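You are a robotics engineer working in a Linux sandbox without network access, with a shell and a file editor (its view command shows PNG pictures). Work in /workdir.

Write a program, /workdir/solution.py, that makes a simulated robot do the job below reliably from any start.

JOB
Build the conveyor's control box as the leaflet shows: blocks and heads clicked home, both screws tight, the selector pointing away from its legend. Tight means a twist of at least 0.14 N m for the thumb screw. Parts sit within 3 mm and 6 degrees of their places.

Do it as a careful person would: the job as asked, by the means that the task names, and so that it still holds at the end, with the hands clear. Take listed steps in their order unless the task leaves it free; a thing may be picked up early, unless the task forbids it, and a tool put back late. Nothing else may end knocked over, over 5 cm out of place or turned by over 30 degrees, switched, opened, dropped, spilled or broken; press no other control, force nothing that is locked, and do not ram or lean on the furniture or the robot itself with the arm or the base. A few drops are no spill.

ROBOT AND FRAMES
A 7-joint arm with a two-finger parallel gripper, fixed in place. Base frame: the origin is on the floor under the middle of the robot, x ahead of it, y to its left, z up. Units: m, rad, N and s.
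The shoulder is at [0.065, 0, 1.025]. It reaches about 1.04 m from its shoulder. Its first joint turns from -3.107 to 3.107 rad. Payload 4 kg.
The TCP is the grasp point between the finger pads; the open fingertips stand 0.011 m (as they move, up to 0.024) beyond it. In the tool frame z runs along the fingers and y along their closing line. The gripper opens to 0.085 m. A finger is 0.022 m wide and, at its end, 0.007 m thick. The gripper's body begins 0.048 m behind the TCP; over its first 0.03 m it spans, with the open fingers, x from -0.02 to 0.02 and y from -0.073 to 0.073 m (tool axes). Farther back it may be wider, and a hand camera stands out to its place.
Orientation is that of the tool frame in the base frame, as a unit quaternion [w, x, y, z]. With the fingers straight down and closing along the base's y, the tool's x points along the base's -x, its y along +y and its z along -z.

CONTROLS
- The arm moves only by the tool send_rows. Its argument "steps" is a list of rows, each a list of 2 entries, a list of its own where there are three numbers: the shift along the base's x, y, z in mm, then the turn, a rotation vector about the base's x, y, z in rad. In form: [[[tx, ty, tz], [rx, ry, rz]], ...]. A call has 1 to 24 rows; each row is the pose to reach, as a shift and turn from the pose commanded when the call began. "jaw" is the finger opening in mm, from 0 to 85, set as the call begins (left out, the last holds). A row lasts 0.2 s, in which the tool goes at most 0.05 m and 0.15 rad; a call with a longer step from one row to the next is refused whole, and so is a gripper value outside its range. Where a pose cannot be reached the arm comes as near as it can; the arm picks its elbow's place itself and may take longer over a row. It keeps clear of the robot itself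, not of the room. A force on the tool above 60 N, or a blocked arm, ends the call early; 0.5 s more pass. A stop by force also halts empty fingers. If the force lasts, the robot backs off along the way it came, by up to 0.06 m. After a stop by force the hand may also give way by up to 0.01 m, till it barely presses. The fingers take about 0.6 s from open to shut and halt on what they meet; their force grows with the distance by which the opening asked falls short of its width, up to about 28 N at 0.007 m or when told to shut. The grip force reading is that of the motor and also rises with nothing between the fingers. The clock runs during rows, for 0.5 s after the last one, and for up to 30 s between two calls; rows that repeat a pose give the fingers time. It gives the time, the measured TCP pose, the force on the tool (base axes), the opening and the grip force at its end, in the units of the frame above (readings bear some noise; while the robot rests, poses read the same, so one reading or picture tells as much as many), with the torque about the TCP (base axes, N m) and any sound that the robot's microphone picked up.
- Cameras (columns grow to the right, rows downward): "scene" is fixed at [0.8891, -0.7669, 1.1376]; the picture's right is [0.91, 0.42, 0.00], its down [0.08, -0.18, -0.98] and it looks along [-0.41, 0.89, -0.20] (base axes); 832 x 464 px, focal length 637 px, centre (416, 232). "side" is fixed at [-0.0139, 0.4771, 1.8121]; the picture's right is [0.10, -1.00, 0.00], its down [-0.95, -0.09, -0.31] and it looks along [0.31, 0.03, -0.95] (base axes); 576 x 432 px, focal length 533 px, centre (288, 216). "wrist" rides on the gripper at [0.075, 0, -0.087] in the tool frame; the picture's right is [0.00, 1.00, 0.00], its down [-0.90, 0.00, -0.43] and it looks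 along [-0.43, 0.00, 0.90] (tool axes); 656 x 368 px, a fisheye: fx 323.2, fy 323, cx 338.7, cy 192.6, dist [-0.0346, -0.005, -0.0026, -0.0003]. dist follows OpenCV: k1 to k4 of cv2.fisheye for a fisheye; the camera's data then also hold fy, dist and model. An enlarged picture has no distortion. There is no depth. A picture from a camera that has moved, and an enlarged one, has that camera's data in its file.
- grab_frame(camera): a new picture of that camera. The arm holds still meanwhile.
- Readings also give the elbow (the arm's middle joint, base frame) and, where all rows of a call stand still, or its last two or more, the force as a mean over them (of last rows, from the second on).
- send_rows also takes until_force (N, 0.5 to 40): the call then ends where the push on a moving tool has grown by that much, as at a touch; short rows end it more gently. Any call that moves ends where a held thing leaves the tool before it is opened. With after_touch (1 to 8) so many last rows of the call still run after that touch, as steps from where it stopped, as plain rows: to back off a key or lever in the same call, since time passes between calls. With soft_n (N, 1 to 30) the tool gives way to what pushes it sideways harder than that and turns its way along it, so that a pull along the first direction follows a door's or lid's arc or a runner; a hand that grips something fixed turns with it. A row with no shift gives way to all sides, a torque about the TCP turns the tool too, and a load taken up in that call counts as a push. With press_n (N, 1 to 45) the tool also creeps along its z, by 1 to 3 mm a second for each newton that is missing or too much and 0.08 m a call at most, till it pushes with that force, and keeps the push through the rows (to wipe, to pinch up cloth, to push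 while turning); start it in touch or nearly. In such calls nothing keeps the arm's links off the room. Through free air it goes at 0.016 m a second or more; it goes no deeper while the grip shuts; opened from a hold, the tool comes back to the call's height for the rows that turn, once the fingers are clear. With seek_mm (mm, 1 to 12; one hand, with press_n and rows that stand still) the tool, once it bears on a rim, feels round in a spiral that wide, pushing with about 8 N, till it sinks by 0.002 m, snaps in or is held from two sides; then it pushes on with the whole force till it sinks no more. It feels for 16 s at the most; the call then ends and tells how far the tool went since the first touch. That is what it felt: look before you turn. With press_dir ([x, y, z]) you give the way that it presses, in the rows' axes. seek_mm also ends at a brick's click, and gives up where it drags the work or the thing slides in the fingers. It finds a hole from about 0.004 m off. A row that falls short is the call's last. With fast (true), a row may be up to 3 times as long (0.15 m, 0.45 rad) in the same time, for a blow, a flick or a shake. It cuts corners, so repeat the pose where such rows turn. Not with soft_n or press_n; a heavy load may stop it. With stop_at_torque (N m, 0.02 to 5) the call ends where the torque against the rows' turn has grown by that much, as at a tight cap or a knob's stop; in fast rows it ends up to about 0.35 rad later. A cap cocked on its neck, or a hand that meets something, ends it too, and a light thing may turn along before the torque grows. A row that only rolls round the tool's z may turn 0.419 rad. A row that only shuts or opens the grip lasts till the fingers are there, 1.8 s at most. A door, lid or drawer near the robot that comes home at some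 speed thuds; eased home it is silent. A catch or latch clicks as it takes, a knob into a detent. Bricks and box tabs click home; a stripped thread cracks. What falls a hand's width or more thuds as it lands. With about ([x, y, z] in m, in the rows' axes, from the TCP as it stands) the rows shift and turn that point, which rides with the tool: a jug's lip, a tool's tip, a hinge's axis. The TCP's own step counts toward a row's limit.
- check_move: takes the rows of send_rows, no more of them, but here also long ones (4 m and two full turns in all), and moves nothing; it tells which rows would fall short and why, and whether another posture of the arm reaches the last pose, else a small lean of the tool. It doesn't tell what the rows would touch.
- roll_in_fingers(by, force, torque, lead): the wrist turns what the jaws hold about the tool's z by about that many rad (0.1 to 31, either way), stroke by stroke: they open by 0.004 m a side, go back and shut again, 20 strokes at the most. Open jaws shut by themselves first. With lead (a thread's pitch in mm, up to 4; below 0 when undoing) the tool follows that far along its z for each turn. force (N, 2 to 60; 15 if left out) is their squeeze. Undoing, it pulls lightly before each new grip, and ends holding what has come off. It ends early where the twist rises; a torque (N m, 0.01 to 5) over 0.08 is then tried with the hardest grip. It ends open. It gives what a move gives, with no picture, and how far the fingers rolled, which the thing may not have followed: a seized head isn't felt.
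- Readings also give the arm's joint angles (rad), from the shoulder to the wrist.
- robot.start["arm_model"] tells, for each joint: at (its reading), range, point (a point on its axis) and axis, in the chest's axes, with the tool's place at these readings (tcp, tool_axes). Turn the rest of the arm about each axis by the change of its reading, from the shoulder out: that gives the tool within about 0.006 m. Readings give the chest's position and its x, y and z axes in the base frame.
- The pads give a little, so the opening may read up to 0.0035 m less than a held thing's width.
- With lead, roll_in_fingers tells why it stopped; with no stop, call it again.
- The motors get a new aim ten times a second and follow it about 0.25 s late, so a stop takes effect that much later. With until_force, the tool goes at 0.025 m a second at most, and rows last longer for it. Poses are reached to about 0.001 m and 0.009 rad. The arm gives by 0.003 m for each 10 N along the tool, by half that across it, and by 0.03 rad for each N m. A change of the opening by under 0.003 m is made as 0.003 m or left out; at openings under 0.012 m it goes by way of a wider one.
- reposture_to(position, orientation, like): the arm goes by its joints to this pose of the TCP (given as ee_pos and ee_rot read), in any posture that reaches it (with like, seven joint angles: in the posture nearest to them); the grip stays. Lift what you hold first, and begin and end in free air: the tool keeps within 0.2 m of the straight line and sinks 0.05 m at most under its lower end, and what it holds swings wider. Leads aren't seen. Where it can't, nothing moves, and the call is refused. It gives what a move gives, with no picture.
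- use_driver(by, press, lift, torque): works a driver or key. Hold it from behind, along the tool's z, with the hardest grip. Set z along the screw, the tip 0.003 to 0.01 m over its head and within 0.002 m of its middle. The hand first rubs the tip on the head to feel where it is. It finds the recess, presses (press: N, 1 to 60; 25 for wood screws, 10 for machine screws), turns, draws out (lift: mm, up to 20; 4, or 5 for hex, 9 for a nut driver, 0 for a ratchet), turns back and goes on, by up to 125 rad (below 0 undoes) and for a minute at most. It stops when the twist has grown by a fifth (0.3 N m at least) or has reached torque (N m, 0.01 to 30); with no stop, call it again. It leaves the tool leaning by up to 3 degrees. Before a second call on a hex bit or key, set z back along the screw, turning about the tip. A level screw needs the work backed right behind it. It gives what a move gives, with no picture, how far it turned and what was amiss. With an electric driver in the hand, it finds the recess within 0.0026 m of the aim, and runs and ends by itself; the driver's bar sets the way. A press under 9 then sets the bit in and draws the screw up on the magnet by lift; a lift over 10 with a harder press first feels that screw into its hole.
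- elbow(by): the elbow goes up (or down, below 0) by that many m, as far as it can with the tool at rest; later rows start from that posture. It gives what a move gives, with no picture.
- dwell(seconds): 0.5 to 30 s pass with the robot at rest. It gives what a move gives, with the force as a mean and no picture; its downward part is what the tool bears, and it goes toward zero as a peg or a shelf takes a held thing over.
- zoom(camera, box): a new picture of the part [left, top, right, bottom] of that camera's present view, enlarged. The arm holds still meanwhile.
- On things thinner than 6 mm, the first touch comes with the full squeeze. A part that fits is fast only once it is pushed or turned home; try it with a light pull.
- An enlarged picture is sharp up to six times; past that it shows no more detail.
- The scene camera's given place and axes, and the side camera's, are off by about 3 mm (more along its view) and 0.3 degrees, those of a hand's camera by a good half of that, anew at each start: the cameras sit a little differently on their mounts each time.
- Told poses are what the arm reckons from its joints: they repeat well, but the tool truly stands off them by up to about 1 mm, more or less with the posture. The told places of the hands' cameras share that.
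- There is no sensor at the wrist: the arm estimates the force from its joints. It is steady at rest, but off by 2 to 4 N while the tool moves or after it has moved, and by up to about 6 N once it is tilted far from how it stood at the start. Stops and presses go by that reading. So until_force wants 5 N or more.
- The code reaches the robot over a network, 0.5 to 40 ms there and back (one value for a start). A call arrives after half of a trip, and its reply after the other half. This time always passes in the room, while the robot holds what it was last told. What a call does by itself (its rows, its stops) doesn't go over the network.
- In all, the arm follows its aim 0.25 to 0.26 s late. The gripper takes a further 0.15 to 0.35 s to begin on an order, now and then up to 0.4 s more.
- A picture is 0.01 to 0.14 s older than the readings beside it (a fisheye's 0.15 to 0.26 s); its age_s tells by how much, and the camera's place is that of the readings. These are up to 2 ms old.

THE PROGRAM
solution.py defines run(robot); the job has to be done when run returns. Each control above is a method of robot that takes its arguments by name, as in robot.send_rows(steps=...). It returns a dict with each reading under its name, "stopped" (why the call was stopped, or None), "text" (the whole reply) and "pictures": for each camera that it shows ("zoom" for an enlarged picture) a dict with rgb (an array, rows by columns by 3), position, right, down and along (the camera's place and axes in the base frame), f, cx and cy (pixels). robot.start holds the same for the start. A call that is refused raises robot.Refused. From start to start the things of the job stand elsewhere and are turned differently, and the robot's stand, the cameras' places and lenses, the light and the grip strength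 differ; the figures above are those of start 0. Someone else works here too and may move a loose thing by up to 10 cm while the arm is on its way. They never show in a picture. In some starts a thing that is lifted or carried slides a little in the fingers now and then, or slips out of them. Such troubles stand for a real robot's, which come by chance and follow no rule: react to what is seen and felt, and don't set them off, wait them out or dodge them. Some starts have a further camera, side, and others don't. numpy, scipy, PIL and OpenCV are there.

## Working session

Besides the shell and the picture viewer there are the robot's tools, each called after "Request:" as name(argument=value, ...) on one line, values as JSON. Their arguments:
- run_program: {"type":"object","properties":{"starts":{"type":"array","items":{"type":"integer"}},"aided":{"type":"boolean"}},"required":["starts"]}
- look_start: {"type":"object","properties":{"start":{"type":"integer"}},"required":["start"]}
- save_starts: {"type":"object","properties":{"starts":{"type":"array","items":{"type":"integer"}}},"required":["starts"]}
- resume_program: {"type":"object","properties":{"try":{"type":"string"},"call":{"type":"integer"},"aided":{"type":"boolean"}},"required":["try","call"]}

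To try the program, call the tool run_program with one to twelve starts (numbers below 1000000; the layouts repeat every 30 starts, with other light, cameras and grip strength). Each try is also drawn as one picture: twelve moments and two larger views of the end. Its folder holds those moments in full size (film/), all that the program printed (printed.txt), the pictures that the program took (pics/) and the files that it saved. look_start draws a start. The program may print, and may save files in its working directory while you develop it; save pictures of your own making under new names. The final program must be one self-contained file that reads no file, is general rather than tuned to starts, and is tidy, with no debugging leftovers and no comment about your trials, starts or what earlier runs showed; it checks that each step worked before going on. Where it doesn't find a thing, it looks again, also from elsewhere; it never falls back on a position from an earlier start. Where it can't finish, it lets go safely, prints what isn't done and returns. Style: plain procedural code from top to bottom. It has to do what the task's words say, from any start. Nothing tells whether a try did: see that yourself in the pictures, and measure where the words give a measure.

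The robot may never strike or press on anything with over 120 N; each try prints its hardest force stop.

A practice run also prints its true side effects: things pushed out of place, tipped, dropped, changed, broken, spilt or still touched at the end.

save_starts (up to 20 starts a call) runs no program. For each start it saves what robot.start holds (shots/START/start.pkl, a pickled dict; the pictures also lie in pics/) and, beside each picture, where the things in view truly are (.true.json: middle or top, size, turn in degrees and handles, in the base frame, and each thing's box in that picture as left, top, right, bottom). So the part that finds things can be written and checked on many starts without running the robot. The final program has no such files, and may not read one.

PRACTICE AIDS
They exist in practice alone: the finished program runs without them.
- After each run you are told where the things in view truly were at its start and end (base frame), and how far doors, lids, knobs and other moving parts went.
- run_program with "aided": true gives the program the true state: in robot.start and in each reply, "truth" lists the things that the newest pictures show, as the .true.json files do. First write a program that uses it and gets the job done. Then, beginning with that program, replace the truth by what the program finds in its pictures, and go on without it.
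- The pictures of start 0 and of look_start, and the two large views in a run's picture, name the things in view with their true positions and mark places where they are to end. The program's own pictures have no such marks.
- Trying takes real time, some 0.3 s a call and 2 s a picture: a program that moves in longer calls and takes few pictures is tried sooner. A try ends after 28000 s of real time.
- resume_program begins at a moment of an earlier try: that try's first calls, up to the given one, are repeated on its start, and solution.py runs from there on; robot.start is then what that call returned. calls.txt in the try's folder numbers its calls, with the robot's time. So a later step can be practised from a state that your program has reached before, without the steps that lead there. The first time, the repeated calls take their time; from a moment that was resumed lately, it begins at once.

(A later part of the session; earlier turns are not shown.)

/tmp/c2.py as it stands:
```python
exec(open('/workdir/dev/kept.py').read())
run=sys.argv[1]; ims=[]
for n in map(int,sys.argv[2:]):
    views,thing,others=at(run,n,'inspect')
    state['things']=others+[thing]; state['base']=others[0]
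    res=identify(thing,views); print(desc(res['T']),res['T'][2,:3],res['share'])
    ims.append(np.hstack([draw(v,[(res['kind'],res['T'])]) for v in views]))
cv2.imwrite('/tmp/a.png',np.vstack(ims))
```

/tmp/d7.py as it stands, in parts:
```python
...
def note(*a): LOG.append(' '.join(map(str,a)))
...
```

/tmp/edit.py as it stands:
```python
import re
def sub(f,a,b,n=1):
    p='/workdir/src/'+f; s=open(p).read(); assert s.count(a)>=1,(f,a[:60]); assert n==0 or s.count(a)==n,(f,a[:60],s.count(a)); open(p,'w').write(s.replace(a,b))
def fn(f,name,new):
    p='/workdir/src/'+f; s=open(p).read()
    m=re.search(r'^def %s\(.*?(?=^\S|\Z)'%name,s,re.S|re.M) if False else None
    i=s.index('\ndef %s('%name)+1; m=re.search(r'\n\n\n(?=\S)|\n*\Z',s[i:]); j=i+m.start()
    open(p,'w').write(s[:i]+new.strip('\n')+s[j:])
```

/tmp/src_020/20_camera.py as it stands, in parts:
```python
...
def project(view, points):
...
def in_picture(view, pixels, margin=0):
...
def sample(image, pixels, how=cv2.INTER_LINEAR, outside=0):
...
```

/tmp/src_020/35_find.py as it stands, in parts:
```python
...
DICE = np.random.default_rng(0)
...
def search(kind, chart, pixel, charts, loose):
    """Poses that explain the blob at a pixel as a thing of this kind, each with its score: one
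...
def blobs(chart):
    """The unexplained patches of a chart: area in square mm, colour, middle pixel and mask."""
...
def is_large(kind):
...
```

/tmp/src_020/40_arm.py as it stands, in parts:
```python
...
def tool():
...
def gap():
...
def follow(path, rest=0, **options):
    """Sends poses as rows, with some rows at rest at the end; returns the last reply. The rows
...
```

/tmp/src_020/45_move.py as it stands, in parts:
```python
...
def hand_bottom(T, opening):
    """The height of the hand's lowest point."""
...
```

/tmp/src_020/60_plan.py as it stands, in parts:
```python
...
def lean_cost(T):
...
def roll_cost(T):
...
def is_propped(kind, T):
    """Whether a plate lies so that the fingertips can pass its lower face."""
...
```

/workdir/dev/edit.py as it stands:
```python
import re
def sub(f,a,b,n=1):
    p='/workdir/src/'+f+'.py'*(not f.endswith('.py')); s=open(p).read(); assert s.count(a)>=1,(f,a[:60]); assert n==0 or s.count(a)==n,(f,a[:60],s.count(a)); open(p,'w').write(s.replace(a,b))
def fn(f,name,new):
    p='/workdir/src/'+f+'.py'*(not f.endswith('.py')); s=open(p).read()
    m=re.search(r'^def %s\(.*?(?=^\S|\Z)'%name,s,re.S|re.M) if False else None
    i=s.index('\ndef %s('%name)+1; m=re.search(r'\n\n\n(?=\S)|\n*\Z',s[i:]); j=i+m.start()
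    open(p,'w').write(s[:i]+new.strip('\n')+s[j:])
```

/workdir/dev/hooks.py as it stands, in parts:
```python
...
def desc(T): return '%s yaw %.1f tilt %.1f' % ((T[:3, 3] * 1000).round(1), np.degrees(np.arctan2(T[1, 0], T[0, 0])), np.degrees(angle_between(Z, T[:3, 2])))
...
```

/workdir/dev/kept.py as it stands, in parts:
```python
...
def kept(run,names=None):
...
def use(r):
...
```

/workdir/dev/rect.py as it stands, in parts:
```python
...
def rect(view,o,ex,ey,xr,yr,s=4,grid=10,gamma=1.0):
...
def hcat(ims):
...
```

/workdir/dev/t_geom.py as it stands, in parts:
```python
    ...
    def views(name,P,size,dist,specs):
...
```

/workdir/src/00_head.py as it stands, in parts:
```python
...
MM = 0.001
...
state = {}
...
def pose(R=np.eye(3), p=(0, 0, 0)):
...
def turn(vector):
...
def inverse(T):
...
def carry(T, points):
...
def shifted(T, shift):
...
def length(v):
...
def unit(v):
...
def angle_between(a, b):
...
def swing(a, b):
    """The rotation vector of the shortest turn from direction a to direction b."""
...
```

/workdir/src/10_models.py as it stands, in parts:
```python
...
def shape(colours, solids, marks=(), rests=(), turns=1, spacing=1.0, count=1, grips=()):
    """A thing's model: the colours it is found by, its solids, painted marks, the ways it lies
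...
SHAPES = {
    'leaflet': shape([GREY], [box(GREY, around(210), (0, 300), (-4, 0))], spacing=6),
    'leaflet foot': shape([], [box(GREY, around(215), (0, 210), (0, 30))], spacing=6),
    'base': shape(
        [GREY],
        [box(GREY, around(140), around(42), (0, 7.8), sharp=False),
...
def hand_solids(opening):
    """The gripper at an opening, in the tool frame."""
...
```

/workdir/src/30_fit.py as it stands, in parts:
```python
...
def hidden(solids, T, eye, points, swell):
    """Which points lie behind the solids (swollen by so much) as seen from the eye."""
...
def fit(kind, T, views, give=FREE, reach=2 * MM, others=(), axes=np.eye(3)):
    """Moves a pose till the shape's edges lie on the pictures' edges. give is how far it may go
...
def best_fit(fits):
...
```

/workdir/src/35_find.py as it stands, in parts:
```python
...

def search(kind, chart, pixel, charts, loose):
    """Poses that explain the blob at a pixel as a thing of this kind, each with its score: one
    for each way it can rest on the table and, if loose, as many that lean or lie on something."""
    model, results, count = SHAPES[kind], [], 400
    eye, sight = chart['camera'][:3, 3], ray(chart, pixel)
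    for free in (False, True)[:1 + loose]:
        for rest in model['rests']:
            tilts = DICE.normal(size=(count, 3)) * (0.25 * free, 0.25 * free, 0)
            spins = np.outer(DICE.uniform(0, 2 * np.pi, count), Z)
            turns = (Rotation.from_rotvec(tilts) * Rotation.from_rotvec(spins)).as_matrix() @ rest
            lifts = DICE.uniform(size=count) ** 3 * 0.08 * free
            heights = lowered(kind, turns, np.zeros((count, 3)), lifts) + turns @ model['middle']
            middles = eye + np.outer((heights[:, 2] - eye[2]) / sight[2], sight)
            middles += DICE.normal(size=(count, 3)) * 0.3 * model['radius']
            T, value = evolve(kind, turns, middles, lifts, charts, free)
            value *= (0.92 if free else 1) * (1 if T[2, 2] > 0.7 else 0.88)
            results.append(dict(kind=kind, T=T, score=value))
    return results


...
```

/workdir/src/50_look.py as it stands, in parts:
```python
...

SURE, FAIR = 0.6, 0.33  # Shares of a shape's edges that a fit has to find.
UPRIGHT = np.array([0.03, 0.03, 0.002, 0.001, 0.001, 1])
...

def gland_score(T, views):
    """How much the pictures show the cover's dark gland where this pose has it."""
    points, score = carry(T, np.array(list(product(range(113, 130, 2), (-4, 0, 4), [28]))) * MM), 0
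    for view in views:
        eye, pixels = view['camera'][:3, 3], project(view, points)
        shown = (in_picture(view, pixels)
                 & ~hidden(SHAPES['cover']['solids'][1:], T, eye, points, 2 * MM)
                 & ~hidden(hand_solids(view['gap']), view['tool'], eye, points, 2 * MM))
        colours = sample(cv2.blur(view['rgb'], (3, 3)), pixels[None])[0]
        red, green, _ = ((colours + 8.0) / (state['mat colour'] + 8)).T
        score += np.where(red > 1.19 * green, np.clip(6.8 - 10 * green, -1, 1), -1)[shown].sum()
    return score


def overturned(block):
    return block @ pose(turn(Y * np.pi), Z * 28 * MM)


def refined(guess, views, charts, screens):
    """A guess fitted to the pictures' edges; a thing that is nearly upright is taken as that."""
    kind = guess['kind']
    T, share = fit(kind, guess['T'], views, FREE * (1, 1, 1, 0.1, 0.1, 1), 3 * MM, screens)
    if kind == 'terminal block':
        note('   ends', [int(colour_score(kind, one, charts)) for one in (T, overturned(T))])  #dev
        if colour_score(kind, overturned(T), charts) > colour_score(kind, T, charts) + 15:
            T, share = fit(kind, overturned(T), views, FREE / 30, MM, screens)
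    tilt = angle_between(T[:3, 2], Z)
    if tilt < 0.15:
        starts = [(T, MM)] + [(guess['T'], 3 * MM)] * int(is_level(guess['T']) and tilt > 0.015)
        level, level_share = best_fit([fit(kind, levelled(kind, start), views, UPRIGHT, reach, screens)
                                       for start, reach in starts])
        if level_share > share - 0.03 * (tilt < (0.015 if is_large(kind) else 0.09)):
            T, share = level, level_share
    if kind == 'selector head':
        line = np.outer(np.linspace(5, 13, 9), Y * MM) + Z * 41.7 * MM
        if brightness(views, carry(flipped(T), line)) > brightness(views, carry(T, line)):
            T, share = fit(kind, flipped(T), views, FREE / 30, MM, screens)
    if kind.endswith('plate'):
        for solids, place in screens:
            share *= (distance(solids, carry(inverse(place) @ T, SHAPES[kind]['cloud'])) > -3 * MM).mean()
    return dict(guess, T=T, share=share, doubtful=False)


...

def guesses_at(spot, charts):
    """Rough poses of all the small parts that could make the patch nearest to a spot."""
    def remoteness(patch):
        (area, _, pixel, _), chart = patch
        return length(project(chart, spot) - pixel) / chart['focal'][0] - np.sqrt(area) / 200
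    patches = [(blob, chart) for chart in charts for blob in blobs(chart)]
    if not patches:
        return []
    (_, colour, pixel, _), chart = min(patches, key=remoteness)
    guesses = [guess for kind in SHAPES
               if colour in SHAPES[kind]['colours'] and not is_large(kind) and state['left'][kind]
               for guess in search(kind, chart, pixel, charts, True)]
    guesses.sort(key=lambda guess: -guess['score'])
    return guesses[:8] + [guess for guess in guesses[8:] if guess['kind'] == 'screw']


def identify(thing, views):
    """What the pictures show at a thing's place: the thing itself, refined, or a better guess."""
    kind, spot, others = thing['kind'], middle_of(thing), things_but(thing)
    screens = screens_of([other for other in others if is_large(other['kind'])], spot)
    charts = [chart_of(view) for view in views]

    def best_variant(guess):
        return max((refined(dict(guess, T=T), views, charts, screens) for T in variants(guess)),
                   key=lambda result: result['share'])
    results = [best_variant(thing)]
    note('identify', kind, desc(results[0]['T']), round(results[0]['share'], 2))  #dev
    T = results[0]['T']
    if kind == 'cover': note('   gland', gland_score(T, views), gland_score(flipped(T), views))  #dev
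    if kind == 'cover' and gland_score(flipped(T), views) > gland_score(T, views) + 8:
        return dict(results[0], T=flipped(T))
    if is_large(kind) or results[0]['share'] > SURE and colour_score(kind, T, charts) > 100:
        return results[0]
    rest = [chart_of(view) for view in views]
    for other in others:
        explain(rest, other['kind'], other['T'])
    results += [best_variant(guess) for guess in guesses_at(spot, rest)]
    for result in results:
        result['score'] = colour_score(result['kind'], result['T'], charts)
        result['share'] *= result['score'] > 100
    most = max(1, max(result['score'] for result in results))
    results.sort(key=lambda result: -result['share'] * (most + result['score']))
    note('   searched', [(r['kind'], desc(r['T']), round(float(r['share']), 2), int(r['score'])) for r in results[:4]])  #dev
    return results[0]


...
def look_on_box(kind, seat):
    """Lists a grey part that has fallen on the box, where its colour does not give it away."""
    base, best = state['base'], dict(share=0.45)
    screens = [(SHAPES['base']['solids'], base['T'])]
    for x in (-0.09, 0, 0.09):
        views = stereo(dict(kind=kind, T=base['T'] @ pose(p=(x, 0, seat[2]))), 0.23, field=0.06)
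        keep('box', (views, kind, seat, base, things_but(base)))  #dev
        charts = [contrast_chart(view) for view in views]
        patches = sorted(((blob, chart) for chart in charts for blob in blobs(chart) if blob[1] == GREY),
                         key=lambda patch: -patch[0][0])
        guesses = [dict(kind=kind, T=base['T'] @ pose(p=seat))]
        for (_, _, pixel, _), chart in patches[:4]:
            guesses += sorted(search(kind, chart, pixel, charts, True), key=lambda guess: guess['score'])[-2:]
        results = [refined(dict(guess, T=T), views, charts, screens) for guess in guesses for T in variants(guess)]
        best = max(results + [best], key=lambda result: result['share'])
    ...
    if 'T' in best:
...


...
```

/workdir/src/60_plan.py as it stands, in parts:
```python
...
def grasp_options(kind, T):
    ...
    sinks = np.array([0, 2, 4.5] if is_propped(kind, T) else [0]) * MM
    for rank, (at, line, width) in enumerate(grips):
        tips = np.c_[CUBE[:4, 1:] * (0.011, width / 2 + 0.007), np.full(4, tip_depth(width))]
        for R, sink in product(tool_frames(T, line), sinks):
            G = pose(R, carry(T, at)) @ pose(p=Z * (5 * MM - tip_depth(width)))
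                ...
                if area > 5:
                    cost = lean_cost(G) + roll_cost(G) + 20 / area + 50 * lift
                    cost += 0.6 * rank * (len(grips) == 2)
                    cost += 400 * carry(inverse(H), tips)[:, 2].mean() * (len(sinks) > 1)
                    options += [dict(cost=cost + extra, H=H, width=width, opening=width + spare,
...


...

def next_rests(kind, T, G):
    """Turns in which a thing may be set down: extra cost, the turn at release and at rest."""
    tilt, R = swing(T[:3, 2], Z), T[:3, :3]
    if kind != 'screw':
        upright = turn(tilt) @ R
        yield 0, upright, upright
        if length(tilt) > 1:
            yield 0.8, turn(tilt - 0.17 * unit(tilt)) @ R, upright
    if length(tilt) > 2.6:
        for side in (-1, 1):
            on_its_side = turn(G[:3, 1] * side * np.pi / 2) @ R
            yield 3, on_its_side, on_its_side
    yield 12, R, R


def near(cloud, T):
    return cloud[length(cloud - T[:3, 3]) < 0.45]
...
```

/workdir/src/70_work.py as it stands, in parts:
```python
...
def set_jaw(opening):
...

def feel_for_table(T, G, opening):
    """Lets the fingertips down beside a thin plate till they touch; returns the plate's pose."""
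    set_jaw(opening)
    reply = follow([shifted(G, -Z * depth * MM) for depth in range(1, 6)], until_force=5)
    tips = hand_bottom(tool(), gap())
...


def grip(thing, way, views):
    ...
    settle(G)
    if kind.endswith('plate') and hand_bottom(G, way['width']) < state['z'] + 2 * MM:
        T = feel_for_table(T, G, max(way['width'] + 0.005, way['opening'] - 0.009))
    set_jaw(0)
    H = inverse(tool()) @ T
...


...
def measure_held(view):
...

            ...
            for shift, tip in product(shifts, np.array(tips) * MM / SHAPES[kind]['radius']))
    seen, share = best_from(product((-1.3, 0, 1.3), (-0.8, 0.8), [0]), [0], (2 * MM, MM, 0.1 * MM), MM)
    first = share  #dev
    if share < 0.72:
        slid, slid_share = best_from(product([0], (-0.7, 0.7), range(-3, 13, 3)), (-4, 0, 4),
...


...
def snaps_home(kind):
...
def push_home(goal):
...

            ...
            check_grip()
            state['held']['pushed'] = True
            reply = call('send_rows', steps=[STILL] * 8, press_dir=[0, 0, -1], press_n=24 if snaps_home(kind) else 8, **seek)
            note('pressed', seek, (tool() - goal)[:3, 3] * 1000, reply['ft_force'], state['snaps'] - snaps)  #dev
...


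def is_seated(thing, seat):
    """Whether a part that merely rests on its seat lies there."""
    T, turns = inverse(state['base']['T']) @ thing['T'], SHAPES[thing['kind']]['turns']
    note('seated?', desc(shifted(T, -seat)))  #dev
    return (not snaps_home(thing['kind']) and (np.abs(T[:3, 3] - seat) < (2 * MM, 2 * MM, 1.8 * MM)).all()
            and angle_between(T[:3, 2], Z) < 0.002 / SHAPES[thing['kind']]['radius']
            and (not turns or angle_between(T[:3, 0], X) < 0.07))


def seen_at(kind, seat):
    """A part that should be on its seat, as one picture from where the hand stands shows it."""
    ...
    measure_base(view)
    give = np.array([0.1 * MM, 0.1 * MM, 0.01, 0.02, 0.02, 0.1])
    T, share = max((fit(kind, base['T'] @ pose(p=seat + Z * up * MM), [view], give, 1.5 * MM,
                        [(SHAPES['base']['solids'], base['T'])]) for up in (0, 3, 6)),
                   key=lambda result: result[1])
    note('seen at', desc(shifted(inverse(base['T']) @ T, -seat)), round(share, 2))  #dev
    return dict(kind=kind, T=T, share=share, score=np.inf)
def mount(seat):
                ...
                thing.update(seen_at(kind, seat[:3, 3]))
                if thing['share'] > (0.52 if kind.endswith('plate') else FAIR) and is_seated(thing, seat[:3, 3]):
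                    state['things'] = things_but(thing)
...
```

```bash
cd /workdir; grep -h "table touch" runs/020_*/log.txt runs/019_*/log.txt | sed 's/[][]/ /g' | awk '{printf "%s/%s/%s%s ", $4,$5,$8,($9=="True"?"":"!")} END{print ""}'; grep -v "^[0-9]* base\|identify\|searched\|facing" runs/020_start21/log.txt | sed -n '/==== step 12/,$p' | head -30 | cut -c1-150 | sed 's/  */ /g'
```

```text
-1.24/-0.53/4.0! -0.83/-0.42/3.8! -0.48/-0.52/0.7 -0.99/-0.52/4.1! -0.8/-0.26/1.1 -0.62/-0.19/1.3 -0.32/-0.16/0.9 -0.4/-0.23/-0.1 0.02/-0.25/2.4 -0.31/-0.23/1.4 0.43/-0.24/4.3 -0.83/-0.28/4.4 -3.22/0.93/6.0 -0.42/-0.35/2.9 -0.44/-0.29/7.2! -0.84/-0.51/1.0 2.22/2.68/-0.5 -0.74/-0.46/1.6 -0.54/-0.59/0.0 -0.44/-0.44/1.2 -1./-0.13/0.9 -0.79/-0.11/-0.6 -0.94/-0.08/0.2 -0.35/-0.11/4.0! -0.58/-0.45/-2.3 -0.65/-0.44/2.9! -1.16/-0.49/-0.5 -0.89/-0.29/1.2 -0.84/-0.63/4.5! -0.41/-0.43/4.2! -1.03/-0.53/1.0 -4.09/-2.17/1.6! -1.47/-1.83/0.6 -5.41/-2.32/1.2 -2.31/-2.05/1.0 -2.15/-1.75/3.7! -0.88/-0.55/-0.8 -1.12/-0.57/4.0! -0.49/-0.62/4.2! -1.34/-0.67/2.9! -0.7/-0.7/1.0 -1.35/-0.46/2.4! -1.23/-0.53/1.6 -1.43/-0.63/3.8! -1.22/-0.79/1.4 -6.36/-0.25/0.7 -0.52/-0.43/0.1 -3.57/-0.09/-0.6! -1.33/-0.86/2.9! -2.59/3.77/-0.9! -4.37/1.31/-0.2! -1.49/1.41/0.6 -2.72/-0.56/-0.1! -1.66/-0.85/3.2! -0.63/-1.14/1.9! -0.76/-0.4/1.1 -0.96/-0.66/3.9! -3.93/0./4.6! -0.04/0.2/1.4 -0.78/15.93/7.1! -0.53/-0.32/1.1 1.15/9.72/1.7 -7.9/-0.95/2.4 -2.37/-0.26/4.0! -0.45/-0.32/2.1 -1.06/-0.42/5.7! -0.75/-0.3/2.0 -0.25/-0.28/2.7 0.35/-0.2/3.9 -0.78/-0.16/3.5 0.24/-0.01/1.8 -0.51/0.1/1.7 -0.85/-0.07/2.1 -0.81/-0.4/1.5 -0.71/-0.48/2.5 -0.88/-0.42/5.5! -0.8/-0.22/2.8 -0.64/-0.44/1.5 -9.62/-1.18/3.4! -10.74/2.1/1.6! -0.37/-0.47/4.7! -0.48/-0.34/2.7 -0.88/-0.49/2.1 -10.46/0.66/3.6! 0.24/-0.3/3.2 -0.97/-0.41/3.6 -1.19/-0.56/2.3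 -0.58/-0.36/3.2 -1.42/-0.56/6.6! 0.17/-0.3/1.2 -1.29/-0.85/3.5! 0.22/-0.55/1.3 -0.35/-0.53/1.6 -1.24/-0.75/1.5 
526 ==== step 12 yellow plate real 2391 s cpu 374 s clock 1231.8
527 elbow [ 0.24 0.94 -0.65 1.57 -0.03 0.94 1.8 ] [0.3889, 0.0738, 1.277]
531 seated? [-385.9 -227.4 -67.4] yaw 37.2 tilt 0.5
531 plan 1.0 width 47/61 lean 0.0 roll 1.16 False
533 before grip [ 0.25 0.66 -0. ] 0.89
537 table touch [-2.15 -1.75] [-0.4, 1.1, 3.7] False
542 gripped 46.8 29.7 [-1.6, 1.2, -0.8] [ 0.29 -0.31 -1.2 ]
545 in hand [0.01 0. 0.19] 0.4 0.76 0.76 moved 0.3
550 touch [ 0.43 -0.28 5.93] [-1.7, 1.2, 0.8]
550 MISHAP the yellow plate is not in the fingers
568 seated? [-79.1 -50. -59.4] yaw 89.2 tilt 14.4
568 plan 0.61 width 47/61 lean 0.2 roll -0.32 [371.6 295.2 741.5] yaw 1.5 tilt 0.0
569 elbow [ 0.95 0.65 0.86 2.13 -0.95 0.54 0.61] [0.2161, 0.205, 1.358]
571 before grip [ 0.23 -0.51 0. ] 0.87
576 > [] stopped in row 2: the held thing left the tool; the commanded pose is now the measured one
576 gripped 14.4 29.7 [0.2, 1.3, 2.3] [-0.19 1.96 1.81]
576 MISHAP the yellow plate is not in the fingers
588 elbow [ 1.36 0.59 0.96 2.26 -0.42 0.33 0.19] [0.1178, 0.2331, 1.37]
590 seated? [-97.4 -50.5 -60. ] yaw 89.2 tilt 15.3
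590 plan 0.62 width 47/61 lean 0.2 roll -0.36 [371.7 295.2 741.5] yaw 1.5 tilt 0.0
592 before grip [ 0.06 -0.52 -0. ] 0.86
596 gripped 0.0 24.6 [-2.6, -5.2, 9.6] [ 0.69 -2.74 3.88]
596 MISHAP the yellow plate is not in the fingers
626 elbow [-0.17 0.26 0.93 1.69 -0.32 1.55 2.72] [0.1692, -0.0269, 1.4301]
630 survey [('leaflet', '[731.3 155.1 744.4] yaw -89.9 tilt 60.0', 40499), ('drilled rack', '[ 435.3 -220. 741.8] yaw -89.8 tilt 0.0', 9731), ('slot
634 seated? [-104. -50.1 -59.6] yaw 87.3 tilt 15.4
634 plan 0.62 width 47/61 lean 0.2 roll -0.41 [371.8 295.2 741.5] yaw -0.4 tilt 0.0
635 elbow [ 1.01 0.66 0.88 2.12 -0.96 0.57 0.52] [0.2049, 0.2189, 1.354]
637 before grip [ 0.65 -1.16 -0. ] 0.85
644 gripped 0.0 17.1 [-0.3, -0.4, 1.5] [-0.19 0.26 0.1 ]
```

```bash
cd /workdir; cat > /tmp/e3.py <<'E'
exec(open('/workdir/dev/edit.py').read())
fn('70_work','feel_for_table','''
def feel_down(kind, T, width):
    """Lets the fingertips down beside a thin plate till they touch what it lies on."""
    G = tool()
    set_jaw(width + 0.007)
    depths = np.arange(1, 4 if is_propped(kind, T) else 9) * MM
    reply = follow([shifted(G, -T[:3, 2] * depth) for depth in depths], 1, until_force=5)
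    note('table touch', (hand_bottom(tool(), gap()) - np.array([T[2, 3], state['z']])) * 1000, reply['ft_force'], bool(reply['stopped']), len(depths))  #dev
'''.replace("    reply = follow","    reply = follow"))
sub('70_work','''    if kind.endswith('plate') and hand_bottom(G, way['width']) < state['z'] + 2 * MM:
        T = feel_for_table(T, G, max(way['width'] + 0.005, way['opening'] - 0.009))
''','''    if kind.endswith('plate'):
        feel_down(kind, T, way['width'] + way.get('slack', 0))
''')
sub('70_work','''[0], (2 * MM, MM, 0.1 * MM), MM)''','''[0],
                            (2 * MM, MM, (0.1 if 'block' in kind else 0.5) * MM), MM)''')
sub('70_work','''    give = np.array([0.1 * MM, 0.1 * MM, 0.01, 0.02, 0.02, 0.1])
    T, share = max((fit(kind, base['T'] @ pose(p=seat + Z * up * MM), [view], give, 1.5 * MM,
                        [(SHAPES['base']['solids'], base['T'])]) for up in (0, 3, 6)),
                   key=lambda result: result[1])
''','''    play, shifts = 0.1 * MM, [(0, 0, up) for up in (0, 3, 6)]
    if kind.endswith('plate'):
        play, shifts = 2 * MM, shifts + list(product((-2.5, 2.5), (-2.5, 2.5), [2]))
    give = np.array([play, play, 0.01, 0.02, 0.02, 0.1])
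    T, share = best_fit(fit(kind, base['T'] @ pose(p=seat + np.array(shift) * MM), [view], give, 1.5 * MM,
                            [(SHAPES['base']['solids'], base['T'])]) for shift in shifts)
''')
sub('70_work',"(0.52 if kind.endswith('plate') else FAIR)","(SURE if kind.endswith('plate') else FAIR)")
sub('70_work',"            state['held']['pushed'] = True\n","")
sub('60_plan','''    for rank, (at, line, width) in enumerate(grips):
''','''    for rank, (at, line, width) in enumerate(grips):
        dislike = 0.6 * rank * (len(grips) == 2) + 2 * state['vary'] * DICE.uniform()
''')
sub('60_plan','''                    cost = lean_cost(G) + roll_cost(G) + 20 / area + 50 * lift
                    cost += 0.6 * rank * (len(grips) == 2)
''','''                    cost = dislike + lean_cost(G) + roll_cost(G) + 20 / area + 50 * lift
''')
E
cat > /tmp/d8.py <<'E'
import pickle,numpy as np,re,collections
np.set_printoptions(precision=1,suppress=True,linewidth=200)
out=pickle.load(open('/tmp/i1.pkl','rb'))+pickle.load(open('/tmp/i2.pkl','rb'))
by=collections.defaultdict(list)
pat=re.compile(r'\[\s*(\S+)\s+(\S+)\s+(\S+)\s*\] yaw (\S+) tilt (\S+?)\'?,? (\S+?),?( |$)')
for run,n,kind,res,new,old,t in out:
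    o=[l for l in old if 'searched' in l] or [l for l in old if 'identify' in l]
    if not o: continue
    v=np.array(list(map(float,pat.search(o[0]).groups()[:6])))
    T=res['T']; w=np.r_[T[:3,3]*1000,np.degrees(np.arctan2(T[1,0],T[0,0])),np.degrees(np.arccos(min(1,T[2,2]))),res['share']]
    by[kind.split()[-1]].append(np.r_[w[5],v[5],0.6<w[4]<9,0.6<v[4]<9,t])
    if np.abs(w-v)[:3].max()>2.5 or abs(w[4]-v[4])>3 or w[5]<v[5]-0.1 or 0.6<w[4]<9: print(run[9:],n,kind,res['kind']!=kind and res['kind'] or '',v[:5],v[5],'->',(w-v)[:4],w[4].round(1),w[5].round(2))
for k,v in by.items(): print(k,len(v),np.mean(v,0).round(2).tolist())
print([tuple(int(float(x)) for x in l.split()[1:]) for o in out for l in o[4] if 'gland' in l])
E
sleep 240; cat /tmp/bash_jobs.1000/b32745102ac7/rc
```

```text
0
```

```bash
cd /workdir; python3 /tmp/e3.py; python3 /tmp/d8.py | sed 's/  */ /g'
```

```text
11 444 yellow plate [ 292.2 675.9 744.1 -173.4 5.2] 0.77 -> [-0. 0.1 -0. 0. ] 5.3 0.79
14 231 cover [ 522.4 -370.1 739.5 -66.4 0. ] 0.27 -> [ 2.4 0.8 -0. -3.1] 2.6 0.27
14 494 white plate [758.4 430.4 743.9 86.3 6.8] 0.84 -> [-0. -0.1 -0.1 0. ] 6.7 0.84
15 162 red block [ 15.3 653.9 740.5 127. 0.8] 0.83 -> [-13.4 -9.7 13.1 -0.1] 90.4 0.62
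15 430 white plate [212.6 733.6 741.5 119.1 0. ] 0.66 -> [ 0.1 -0.3 -0.9 -0. ] 2.7 0.8
15 613 selector head [773.2 138.5 740. 155.1 0.4] 0.67 -> [ 0.1 -0.1 0.1 1.3] 0.6 0.7
16 71 lamp block [398.6 576.9 740.7 56.8 0.7] 0.85 -> [ 0.1 0.1 0.1 -0. ] 0.9 0.78
16 389 cover [310.6 518.3 752.3 131.2 0.7] 0.57 -> [-0. 0.1 -0.2 0.2] 0.7 0.57
16 393 base [310.9 518.3 740. 131.3 0.7] 0.61 -> [ 0.1 -0.1 -0.3 0. ] 0.7 0.61
16 559 green plate [154. 527.3 741. -8.5 0. ] 0.81 -> [ 0.2 0. -0.2 0.1] 1.1 0.83
16 582 green plate [277.4 516.2 739.6 -48.6 0. ] 0.64 -> [-11.4 -13.9 19.1 179.3] 64.7 0.53
16 587 green plate [279.7 514.1 741.8 -48.5 5. ] 0.8 -> [-0.1 -0.1 -0.7 -0.2] 4.0 0.63
16 592 base [309.7 517.1 739.7 131.5 0. ] 0.59 -> [0.9 1.1 0. 0.1] 1.2 0.6
16 596 green plate button head [279.3 513.9 739. -48.5 0. ] 0.72 -> [ 11.4 -0.5 28.3 103.2] 179.6 0.58
16 601 base [310.3 517.8 740.4 131.4 0.8] 0.64 -> [-0. -0.2 -0.4 0.1] 0.8 0.67
16 627 green plate button head [266.1 502.1 757.1 131.6 64. ] 0.75 -> [19.2 26.2 17.5 8.9] 82.4 0.47
16 776 base [310.3 518.2 740.6 131.5 1. ] 0.64 -> [ 0.1 -0.2 -0.3 0.1] 1.0 0.67
17 269 base [401.7 351.3 740.1 -67.1 0.7] 0.71 -> [ 0.1 0.1 -0.3 0. ] 0.7 0.73
21 172 red block [537.1 505.1 740.5 5.4 0. ] 0.86 -> [-0.2 0.1 0.1 -0.1] 0.8 0.89
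21 409 green plate [ 493.8 280.7 743.1 -175.3 3.3] 0.61 -> [-0.3 0.3 -1.7 0.1] 0.0 0.79
21 460 white plate [676.1 359.2 744.9 141.4 5.8] 0.63 -> [-0. -0. 0.3 -0.2] 6.4 0.77
21 480 white plate [688.6 348.4 743.6 141.3 7.6] 0.8 -> [-0.3 0.3 0.1 0.3] 7.2 0.85
21 560 base [524.1 105. 741. -87.8 0.8] 0.66 -> [-0. 0. -0.1 0. ] 0.9 0.71
21 726 yellow plate [470.9 171.6 747.1 -0.1 12.3] 0.73 -> [ 0.1 0.1 0. -0.1] 15.6 0.77
49 178 red block [135.4 677.7 740.9 -65.6 0. ] 0.91 -> [ 0.1 -0.2 0.1 -0. ] 0.6 0.9
49 267 screw yellow plate [577.8 197.8 748.1 -42.9 32.7] 0.89 -> [-0.4 0.3 0. -2.4] 35.4 0.71
49 481 white plate [216.3 657.9 750.4 152.8 26.7] 0.67 -> [ 0.2 0.1 -0.8 -0.5] 22.7 0.7
6 239 cover [379.7 435.4 752.3 -45.1 1.2] 0.61 -> [-0.5 -0.5 -0. 0. ] 1.8 0.64
6 263 cover [381.1 436.4 752.3 -45. 1.2] 0.74 -> [ 0. -0. 0. 0.] 1.2 0.73
6 291 cover [380.1 437.2 752.4 -44.9 1. ] 0.76 -> [-0. -0. -0.1 -0. ] 1.1 0.76
6 333 cover [380.4 436.7 752.5 -45. 1. ] 0.77 -> [ 0. -0. -0. 0.] 1.1 0.76
6 360 cover [380.8 436.5 752.3 -45. 1. ] 0.73 -> [ 0.1 -0. -0.1 0. ] 1.0 0.73
6 364 cover [380.8 436.5 752.1 135. 1. ] 0.76 -> [ 0. -0. -0. -180.] 1.0 0.76
8 271 cover [513. 83.9 752.5 -91.9 1.3] 0.72 -> [-0. -0. 0.1 0. ] 1.3 0.72
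8 679 base [510. 82.9 740.2 -91.7 1.1] 0.7 -> [ 0. 0. -0. 0.1] 1.1 0.69
block 96 [0.83, 0.83, 0.03, 0.02, 1.44]
cover 39 [0.7, 0.68, 0.23, 0.23, 5.02]
base 50 [0.7, 0.68, 0.14, 0.12, 9.11]
screw 26 [0.77, 0.76, 0.0, 0.0, 1.93]
plate 73 [0.79, 0.77, 0.1, 0.08, 5.39]
head 47 [0.77, 0.76, 0.02, 0.0, 2.77]
[(20, -15), (21, 0), (15, -6), (20, -18), (20, -9), (-24, -12), (15, -9), (18, -14), (18, -18), (14, -12), (12, -12), (20, 5), (13, -18), (13, -18), (15, -18), (19, -18), (14, -10), (23, 15), (24, -18), (23, -9), (-21, 0), (16, -15), (18, 0), (21, -9), (21, -3), (18, -18), (23, 3), (17, 0), (17, 0), (20, 0), (17, 0), (6, -1), (-21, 11), (-21, 15), (23, -18), (20, 0), (17, -12), (17, 0), (18, -5)]
```

```bash
cd /workdir; export OPENBLAS_NUM_THREADS=1; grep "^162 " runs/020_start15/log.txt | cut -c1-260; python3 /tmp/c2.py 020_start15 162 | cut -c1-260; cp /tmp/a.png /tmp/a1.png; python3 /tmp/c2.py 020_start16 587 596 | cut -c1-300; python3 -c "
import cv2,numpy as np
a=cv2.imread('/tmp/a1.png'); b=cv2.imread('/tmp/a.png'); h=b.shape[0]//2
cv2.imwrite('/tmp/a.png',cv2.resize(np.hstack([a,b[:h],b[h:]]),None,fx=0.42,fy=0.42,interpolation=cv2.INTER_AREA))"
```

```text
162 identify red block [  1.9 644.1 752.8] yaw 127.0 tilt 89.6 0.56
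162    searched [('red block', '[ 15.3 653.9 740.5] yaw 127.0 tilt 0.8', 0.83, 758), ('red block', '[ 15.1 654.2 740.4] yaw 126.6 tilt 0.0', 0.78, 767), ('red block', '[ 25.4 662.1 758.3] yaw -53.1 tilt 88.1', 0.57, 620), ('red block', '[  1.9 644.1 752.8] yaw
162 seated? [-110.9  376.   -12.2] yaw 90.9 tilt 0.8
162 plan 0.14 width 36/50 lean 0.01 roll 0.57 False
identify red block [  1.89 644.18 753.63] yaw 126.89 tilt 90.4 0.62
[  1.89 644.18 753.63] yaw 126.89 tilt 90.4 [ 0.005  1.    -0.007] 0.624478244706098
identify green plate [279.61 514.05 741.08] yaw -48.69 tilt 4.0 0.63
[279.61 514.05 741.08] yaw -48.69 tilt 4.0 [-0.001  0.07   0.998] 0.6259060667234367
identify green plate [279.3  513.91 739.16] yaw -48.48 tilt 0.0 0.59
   searched [('green plate', '[279.35 513.85 738.57] yaw -48.49 tilt 0.0', 0.72, 385), ('button head', '[290.97 520.84 769.89] yaw 56.38 tilt 79.3', 0.46, 770), ('green plate', '[279.3  513.91 739.16] yaw -48.48 tilt 0.0', 0.59, 382), ('button head', '[286.03 519.09 770.08] yaw -130.41 tilt 62.4', 0
[279.35 513.85 738.57] yaw -48.49 tilt 0.0 [-0.  0.  1.] 0.7151311889381996
```

View /tmp/a.png

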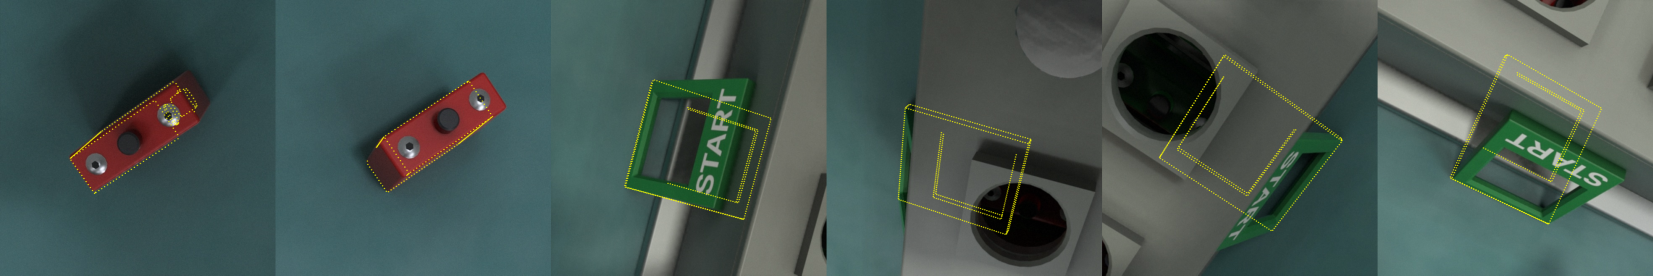

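```bash
cd /workdir; export OPENBLAS_NUM_THREADS=1; cat > /tmp/e4.py <<'E'
exec(open('/workdir/dev/edit.py').read())
sub('50_look',"SURE, FAIR = 0.6, 0.33","SURE, GOOD, FAIR = 0.72, 0.6, 0.33")
sub('50_look',"['cloud'])) > -3 * MM)","['cloud'])) > -1.5 * MM)")
sub('70_work',"(SURE if kind.endswith('plate') else FAIR)","(GOOD if kind.endswith('plate') else FAIR)")
sub('70_work',"    if share < 0.72:","    if share < SURE:")
fn('70_work','is_seated','''
def is_seated(thing, seat):
    """Whether a part that merely rests on its seat lies there."""
    T, model = shifted(inverse(state['base']['T']) @ thing['T'], -seat), SHAPES[thing['kind']]
    rise = (carry(T, model['corners']) - model['corners'])[:, 2]
    note('seated?', desc(T), 'rise %.1f %.1f' % (rise.min() * 1000, rise.max() * 1000))  #dev
    return (not snaps_home(thing['kind']) and np.abs(rise).max() < 2.2 * MM
            and np.ptp(rise) < 2.6 * MM and length(T[:2, 3]) < 2.5 * MM
            and (not model['turns'] or angle_between(T[:3, 0], X) < 0.07))
'''.replace('rise = ','lifts = ').replace('rise.m','lifts.m').replace('(rise)','(lifts)'))
E
python3 /tmp/e4.py; python3 /tmp/c2.py 020_start15 162 | tail -1 | cut -c1-260;  python3 /tmp/c2.py 020_start16 582 587 596 627| grep -v identify | cut -c1-200
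python3 - <<'E'
import pickle,numpy as np
out=pickle.load(open('/tmp/i1.pkl','rb'))+pickle.load(open('/tmp/i2.pkl','rb'))
for k in ('block','screw','plate','head'): print(k,np.percentile([o[3]['share'] for o in out if o[2].endswith(k)],[5,15,30,50]).round(2))
E
cat > /tmp/d9.py <<'E'
exec(open('/workdir/dev/kept.py').read())
import glob
LOG=[]
def note(*a): LOG.append(' '.join(map(str,a)))
for run in sorted(glob.glob('/workdir/runs/020_*')):
    run=run.split('/')[-1]; row=[]
    for r in kept(run,['seat']):
        view,kind,seat,base=use(r); state.update(base=base,held=None); close_up=lambda p:view; del LOG[:]
        th=seen_at(kind,seat); ok=is_seated(th,seat); T=shifted(inverse(base['T'])@th['T'],-seat)
        if kind!='screw' or not ok: row.append('%s%d %.2f xy%.1f r%s%s'%(kind[0],r[0],th['share'],length(T[:2,3])*1000,'/'.join(LOG[-1].split()[-2:]),'' if ok else ' NO'))
    print(run[9:],'; '.join(row))
E
python3 /tmp/d9.py
```

```text
[ 15.17 654.14 740.69] yaw 126.83 tilt 0.0 [-0. -0.  1.] 0.8077916443111658
   searched [('button head', '[292.81 520.72 779.02] yaw 17.26 tilt 79.5', 0.56, 872), ('button head', '[282.84 529.   756.81] yaw -112.82 tilt 82.8', 0.49, 536), ('button head', '[274.59 526.07 766.5
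[292.81 520.72 779.02] yaw 17.26 tilt 79.5 [0.98  0.081 0.182] 0.5587547663209799
   searched [('button head', '[282.63 514.19 752.42] yaw -108.86 tilt 49.1', 0.41, 467), ('green plate', '[271.1  506.87 739.72] yaw 131.36 tilt 3.3', 0.39, 480), ('green plate', '[266.88 514.88 739.6
[282.63 514.19 752.42] yaw -108.86 tilt 49.1 [-0.133  0.744  0.655] 0.4058119525789496
   searched [('button head', '[295.16 505.46 764.25] yaw -49.70 tilt 179.7', 0.58, 573), ('button head', '[296.34 520.49 748.59] yaw -158.63 tilt 80.4', 0.54, 521), ('green plate', '[279.3  513.91 739
[295.16 505.46 764.25] yaw -49.70 tilt 179.7 [-0.005 -0.001 -1.   ] 0.5812663100453891
   searched [('button head', '[285.99 528.09 773.81] yaw -165.30 tilt 78.7', 0.43, 978), ('button head', '[290.3  525.02 766.76] yaw -48.34 tilt 85.2', 0.48, 774), ('green plate', '[264.05 504.12 752.
[285.99 528.09 773.81] yaw -165.30 tilt 78.7 [-0.976 -0.09   0.196] 0.43472332358726906
block [0.76 0.8  0.83 0.85]
screw [0.7  0.75 0.76 0.77]
plate [0.61 0.74 0.77 0.81]
head [0.65 0.71 0.76 0.8 ]
11 g416 0.90 xy0.4 r0.3/0.4; w440 0.92 xy0.2 r0.6/0.6; y487 0.92 xy0.2 r0.5/0.7
12 g447 0.90 xy0.5 r0.3/0.4; w475 0.84 xy0.4 r0.2/0.3; y499 0.93 xy0.4 r0.5/0.5
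13 g562 0.89 xy0.3 r0.7/1.0; w588 0.94 xy0.4 r0.6/0.7; y612 0.97 xy0.5 r-0.3/-0.2
14 g490 0.89 xy0.2 r-0.1/0.1; w538 0.92 xy0.5 r0.2/0.2; y562 0.96 xy0.5 r-0.1/-0.1
15 g426 0.91 xy0.3 r0.2/0.4; w508 0.91 xy0.4 r0.1/0.3; y535 0.88 xy0.4 r0.1/0.3
16 g671 0.92 xy0.3 r-0.3/-0.2; w692 0.76 xy0.8 r-0.5/-0.2; y718 0.67 xy1.8 r-3.0/-2.9 NO
17 g441 0.96 xy0.4 r-0.3/-0.1; w465 0.96 xy0.3 r-0.1/0.0; y506 0.94 xy0.4 r-0.1/0.1
20 g413 0.86 xy0.5 r0.2/0.5; w440 0.96 xy0.1 r0.1/0.2; y557 0.97 xy0.6 r-0.2/-0.2
21 g456 0.92 xy0.1 r0.8/0.9; w526 0.72 xy2.5 r3.0/3.6 NO
49 g477 0.96 xy0.4 r-0.1/-0.1; w612 0.95 xy0.4 r0.4/0.5; y638 0.87 xy0.5 r1.1/1.1
6 g596 0.93 xy0.6 r0.3/0.6; w618 0.96 xy0.3 r-0.1/0.0; y648 0.84 xy0.4 r0.4/0.7
8 g477 0.83 xy0.5 r1.5/1.6; w499 0.88 xy0.9 r1.4/1.5; y566 0.94 xy0.4 r0.5/0.7
```

```bash
cd /workdir; export OPENBLAS_NUM_THREADS=1; cat > /tmp/e5.py <<'E'
exec(open('/workdir/dev/edit.py').read())
sub('35_find','def search(kind, chart, pixel, charts, loose):','def search(kind, chart, pixel, charts, loose, leanings=()):')
sub('35_find','''    for free in (False, True)[:1 + loose]:
        for rest in model['rests']:
''','''    for free in (False, True)[:1 + loose]:
        for rest in model['rests'] + [turn(leaning) for leaning in leanings if free]:
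''')
fn('50_look','guesses_at','''
def guesses_at(spot, charts):
    """Rough poses of all the small parts that could make the patch nearest to a spot."""
    def remoteness(patch):
        (area, _, pixel, _), chart = patch
        return length(project(chart, spot) - pixel) / chart['focal'][0] - np.sqrt(area) / 200
    patches, guesses = [(blob, chart) for chart in charts for blob in blobs(chart)], []
    if patches:
        (_, colour, pixel, _), chart = min(patches, key=remoteness)
        for kind, model in SHAPES.items():
            if colour in model['colours'] and not is_large(kind) and state['left'][kind]:
                guesses += likeliest(kind, chart, pixel, charts)
    return guesses
''')
sub('50_look','def guesses_at(','''def likeliest(kind, chart, pixel, charts):
    """The best few rough poses for a patch; a plate may also lean steeply on something."""
    leanings = [side * axis for side in (-1.1, 1.1) for axis in (X, Y) if kind.endswith('plate')]
    guesses = search(kind, chart, pixel, charts, True, leanings)
    return sorted(guesses, key=lambda guess: -guess['score'])[:6 if kind == 'screw' else 4]


def guesses_at(''')
sub('50_look',"-result['share'] * (most + result['score'])","-result['share'] ** 2 * (most + result['score'])")
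sub('50_look',"guesses += sorted(search(kind, chart, pixel, charts, True), key=lambda guess: guess['score'])[-2:]","guesses += likeliest(kind, chart, pixel, charts)[:2]")
E
python3 /tmp/e5.py; time python3 /tmp/c2.py 020_start16 582 587 596 627| grep -v identify | cut -c1-200
cat > /tmp/d10.py <<'E'
exec(open('/workdir/dev/kept.py').read())
import glob
out=pickle.load(open('/tmp/i1.pkl','rb'))+pickle.load(open('/tmp/i2.pkl','rb'))
R={(o[0],o[1]):o[3] for o in out if o[3]['kind'].endswith('plate') and o[3]['share']>0.7}
import collections; by=collections.defaultdict(list); ims=[]
def contrast(T,views,y):
    P=carry(T,np.array(list(product(np.arange(-15,15.1,0.5),y,[3.8])))*MM); v=[]
    for view in views:
        g=np.log(sample(cv2.GaussianBlur(view['rgb'],(0,0),1),project(view,P)[None])[0].mean(1)+8.).reshape(61,-1)
        v.append(np.abs(g[2:]-g[:-2]).mean())
    return max(v)
for run in sorted({k[0] for k in R}):
    for r in kept(run,['inspect']):
        if (run,r[0]) in R:
            res=R[run,r[0]]; views=use(r)[0]
            by[res['kind']].append((contrast(res['T'],views,(-24,-22.5,-21)),contrast(res['T'],views,(16.5,17))))
            if len(by[res['kind']])==1: T=res['T']; ims.append(rect(views[0],carry(T,Z*3.8*MM),T[:3,0],T[:3,1],(-24,24),(-32,22),s=5))
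for k,v in by.items(): print(k,len(v),np.percentile(v,[0,10,50,90,100],axis=0).T)
cv2.imwrite('/tmp/a.png',hcat(ims))
E
python3 /tmp/d10.py
```

```text
   searched [('green plate', '[266.05 502.12 756.86] yaw 131.52 tilt 63.9', 0.77, 828), ('green plate', '[265.01 501.14 753.97] yaw 131.82 tilt 67.4', 0.58, 788), ('green plate', '[264.9  501.03 753.3
[266.05 502.12 756.86] yaw 131.52 tilt 63.9 [ 0.    -0.898  0.44 ] 0.7663817006191405
   searched [('green plate', '[269.19 504.56 764.28] yaw -47.89 tilt 67.3', 0.67, 450), ('green plate', '[268.5  503.9  764.76] yaw -48.15 tilt 69.6', 0.59, 409), ('green plate', '[267.32 475.6  835.6
[269.19 504.56 764.28] yaw -47.89 tilt 67.3 [-0.018  0.922  0.386] 0.669119571341113
   searched [('green plate', '[266.33 501.87 756.23] yaw 131.52 tilt 64.0', 0.69, 926), ('green plate', '[265.43 501.16 754.18] yaw 131.91 tilt 67.5', 0.58, 882), ('green plate', '[267.27 500.87 753.7
[266.33 501.87 756.23] yaw 131.52 tilt 64.0 [ 0.011 -0.899  0.439] 0.6914790116475275
   searched [('green plate', '[266.11 502.16 756.84] yaw 131.51 tilt 63.9', 0.72, 1022), ('green plate', '[266.11 502.17 756.84] yaw 131.52 tilt 63.9', 0.72, 1022), ('green plate', '[265.48 502.64 757
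[266.11 502.16 756.84] yaw 131.51 tilt 63.9 [ 0.003 -0.898  0.439] 0.7202527744667099
green plate 17 [[0.308 0.331 0.358 0.38  0.387]
 [0.007 0.008 0.013 0.017 0.019]]
white plate 21 [[0.341 0.356 0.436 0.502 0.544]
 [0.002 0.005 0.007 0.01  0.018]]
yellow plate 29 [[0.    0.352 0.395 0.446 0.449]
 [0.    0.005 0.009 0.086 0.202]]
real	0m52.620s
user	0m52.296s
sys	0m0.349s
```

View /tmp/a.png

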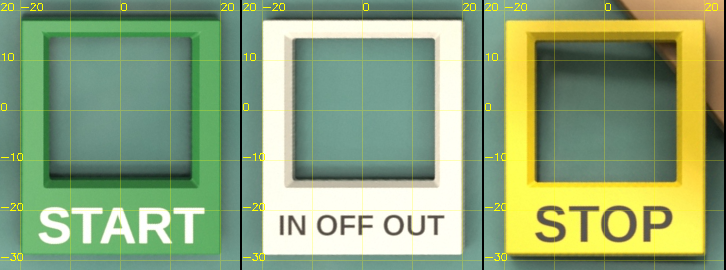

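```bash
cd /workdir; export OPENBLAS_NUM_THREADS=1; cat > /tmp/e6.py <<'E'
exec(open('/workdir/dev/edit.py').read())
fn('50_look','gland_score','''
def colours_at(view, points, screens):
    """The colours of those of some points that a view shows, the hand and the screens allowing."""
    pixels = project(view, points)
    shown = in_picture(view, pixels)
    for solids, place in [(hand_solids(view['gap']), view['tool'])] + screens:
        shown &= ~hidden(solids, place, view['camera'][:3, 3], points, MM)
    return sample(cv2.blur(view['rgb'], (3, 3)), pixels[None])[0, shown] + 8.0


def gland_score(T, views):
    """How much the pictures show the cover's dark gland where this pose has it."""
    points = carry(T, np.array(list(product(range(113, 130, 2), (-4, 0, 4), [28]))) * MM)
    colours = np.vstack([colours_at(view, points, [(SHAPES['cover']['solids'][1:], T)]) for view in views])
    red, green, _ = (colours / (state['mat colour'] + 8)).T
    return np.where(red > 1.19 * green, np.clip(6.8 - 10 * green, -1, 1), -1).sum()


def legend_score(T, views, screens):
    """How much the pictures show a plate's lettering where this pose has it."""
    points = carry(T, np.array([(x, y, 3.8) for y in (-24, -22.5, -21) for x in range(-15, 16)]) * MM)
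    lines = [np.log(colours_at(view, points, screens).mean(1)) for view in views
             if unit(view['camera'][:3, 3] - T[:3, 3]) @ T[:3, 2] > 0.3]
    return sum((np.abs(np.diff(line)) - 0.1).sum() for line in lines)
''')
fn('50_look','overturned','''
def overturned(kind, T):
    """A block or a plate with its top and bottom exchanged."""
    return T @ pose(turn(Y * np.pi), Z * 2 * SHAPES[kind]['solids'][0]['middle'])
''')
sub('50_look',"overturned(T)","overturned(kind, T)",0)
sub('50_look','''    if kind.endswith('plate'):
        for solids, place in screens:
''','''    if kind.endswith('plate'):
        if legend_score(overturned(kind, T), views, screens) > legend_score(T, views, screens) + 3:
            T = overturned(kind, T)
        for solids, place in screens:
''')
sub('70_work',"shifted(G, -T[:3, 2] * depth)","shifted(G, -Z * depth)")
fn('60_plan','next_rests','''
def next_rests(kind, T, G):
    """Turns in which a thing may be set down: extra cost, the turn at release and at rest. A plate
    that lies upside down is stood on its edge so that it topples the right way up."""
    tilt, R = swing(T[:3, 2], Z), T[:3, :3]
    if kind != 'screw':
        upright = turn(tilt) @ R
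        yield 0, upright, upright
        if length(tilt) > 1:
            yield 0.8, turn(tilt - 0.17 * unit(tilt)) @ R, upright
    if length(tilt) > 2.6:
        angles = (1.85, np.pi) if kind.endswith('plate') else (np.pi / 2, np.pi / 2)
        for side in (-1, 1):
            yield 3, *(turn(G[:3, 1] * side * angle) @ R for angle in angles)
    yield 12, R, R
''')
E
python3 /tmp/e6.py; cat dev/lying_test.py | head -40
```

```text
exec(open('dev/plan_test.py').read().split("if __name__=='__main__':\n  bare")[0])
rng=np.random.default_rng(int(sys.argv[1])); bare=SHAPES['base']
for s in map(int,sys.argv[2:]):
    SHAPES['base']=bare; setup(s); out=[]; done=set()
    for kind,seat in STEPS:
        seat=np.array(seat)*MM; c=[t for t in state['things'] if t['kind']==kind]
        if c: state['things']=things_but(c[0])
        cloud=cloud_of(state['things'])
        if kind not in done and kind!='red block':
          for ri,rest in enumerate(SHAPES[kind]['rests'][1:]):
            while True:
                table,half=state['table']; spot=carry(table,np.r_[rng.uniform(-1,1,2)*(half-0.04),0])
                if 0.3<span_of(spot)<0.8 and length((cloud-spot)[:,:2]).min()>0.05: break
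            T=laid(kind,turn(Z*rng.uniform(0,6.3))@rest,spot); n=''; t0=time.time()
            for i in range(6):
                way=plan(kind,T,seat,cloud)
                if not way: n+='X'; break
                if 'place' not in way: n+='.'; break
                T=way['after']; n+='u' if T[2,2]>0.9 else 's'
            out.append('%s%d r%.2f %s'%(kind[:3],ri+1,span_of(spot),n)+(' %.0fs'%(time.time()-t0) if time.time()-t0>8 else ''))
        done.add(kind); add_to_base(kind,seat)
    print(s,' | '.join(out),flush=True)
```

```bash
cd /workdir; export OPENBLAS_NUM_THREADS=1; sed -e "s/if kind not in done and kind!='red block':/if kind.endswith('plate'):/" -e "s/SHAPES\[kind\]\['rests'\]\[1:\]/[turn(Y*np.pi)]*2/" -e "s/^rng=/state['vary']=0; rng=/" dev/lying_test.py > /tmp/lt.py; sed -i "s/^rng=/state['vary']=0; rng=/" dev/lying_test.py; (timeout 500 python3 /tmp/lt.py 1 0 3 & timeout 500 python3 /tmp/lt.py 2 5 8; wait) 2>&1 | cut -c1-220
```

```text
5 gre1 r0.52 u. | gre2 r0.40 u. | whi1 r0.77 u. | whi2 r0.77 su. | yel1 r0.65 u. | yel2 r0.47 u.
0 gre1 r0.72 su. | gre2 r0.75 u. | whi1 r0.67 u. | whi2 r0.71 u. | yel1 r0.50 u. | yel2 r0.51 u.
8 gre1 r0.62 u. | gre2 r0.77 u. | whi1 r0.74 u. | whi2 r0.52 u. | yel1 r0.66 u. | yel2 r0.75 su.
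3 gre1 r0.69 u. | gre2 r0.47 u. | whi1 r0.72 u. | whi2 r0.68 su. | yel1 r0.75 u. | yel2 r0.62 uuuuuu 34s
```

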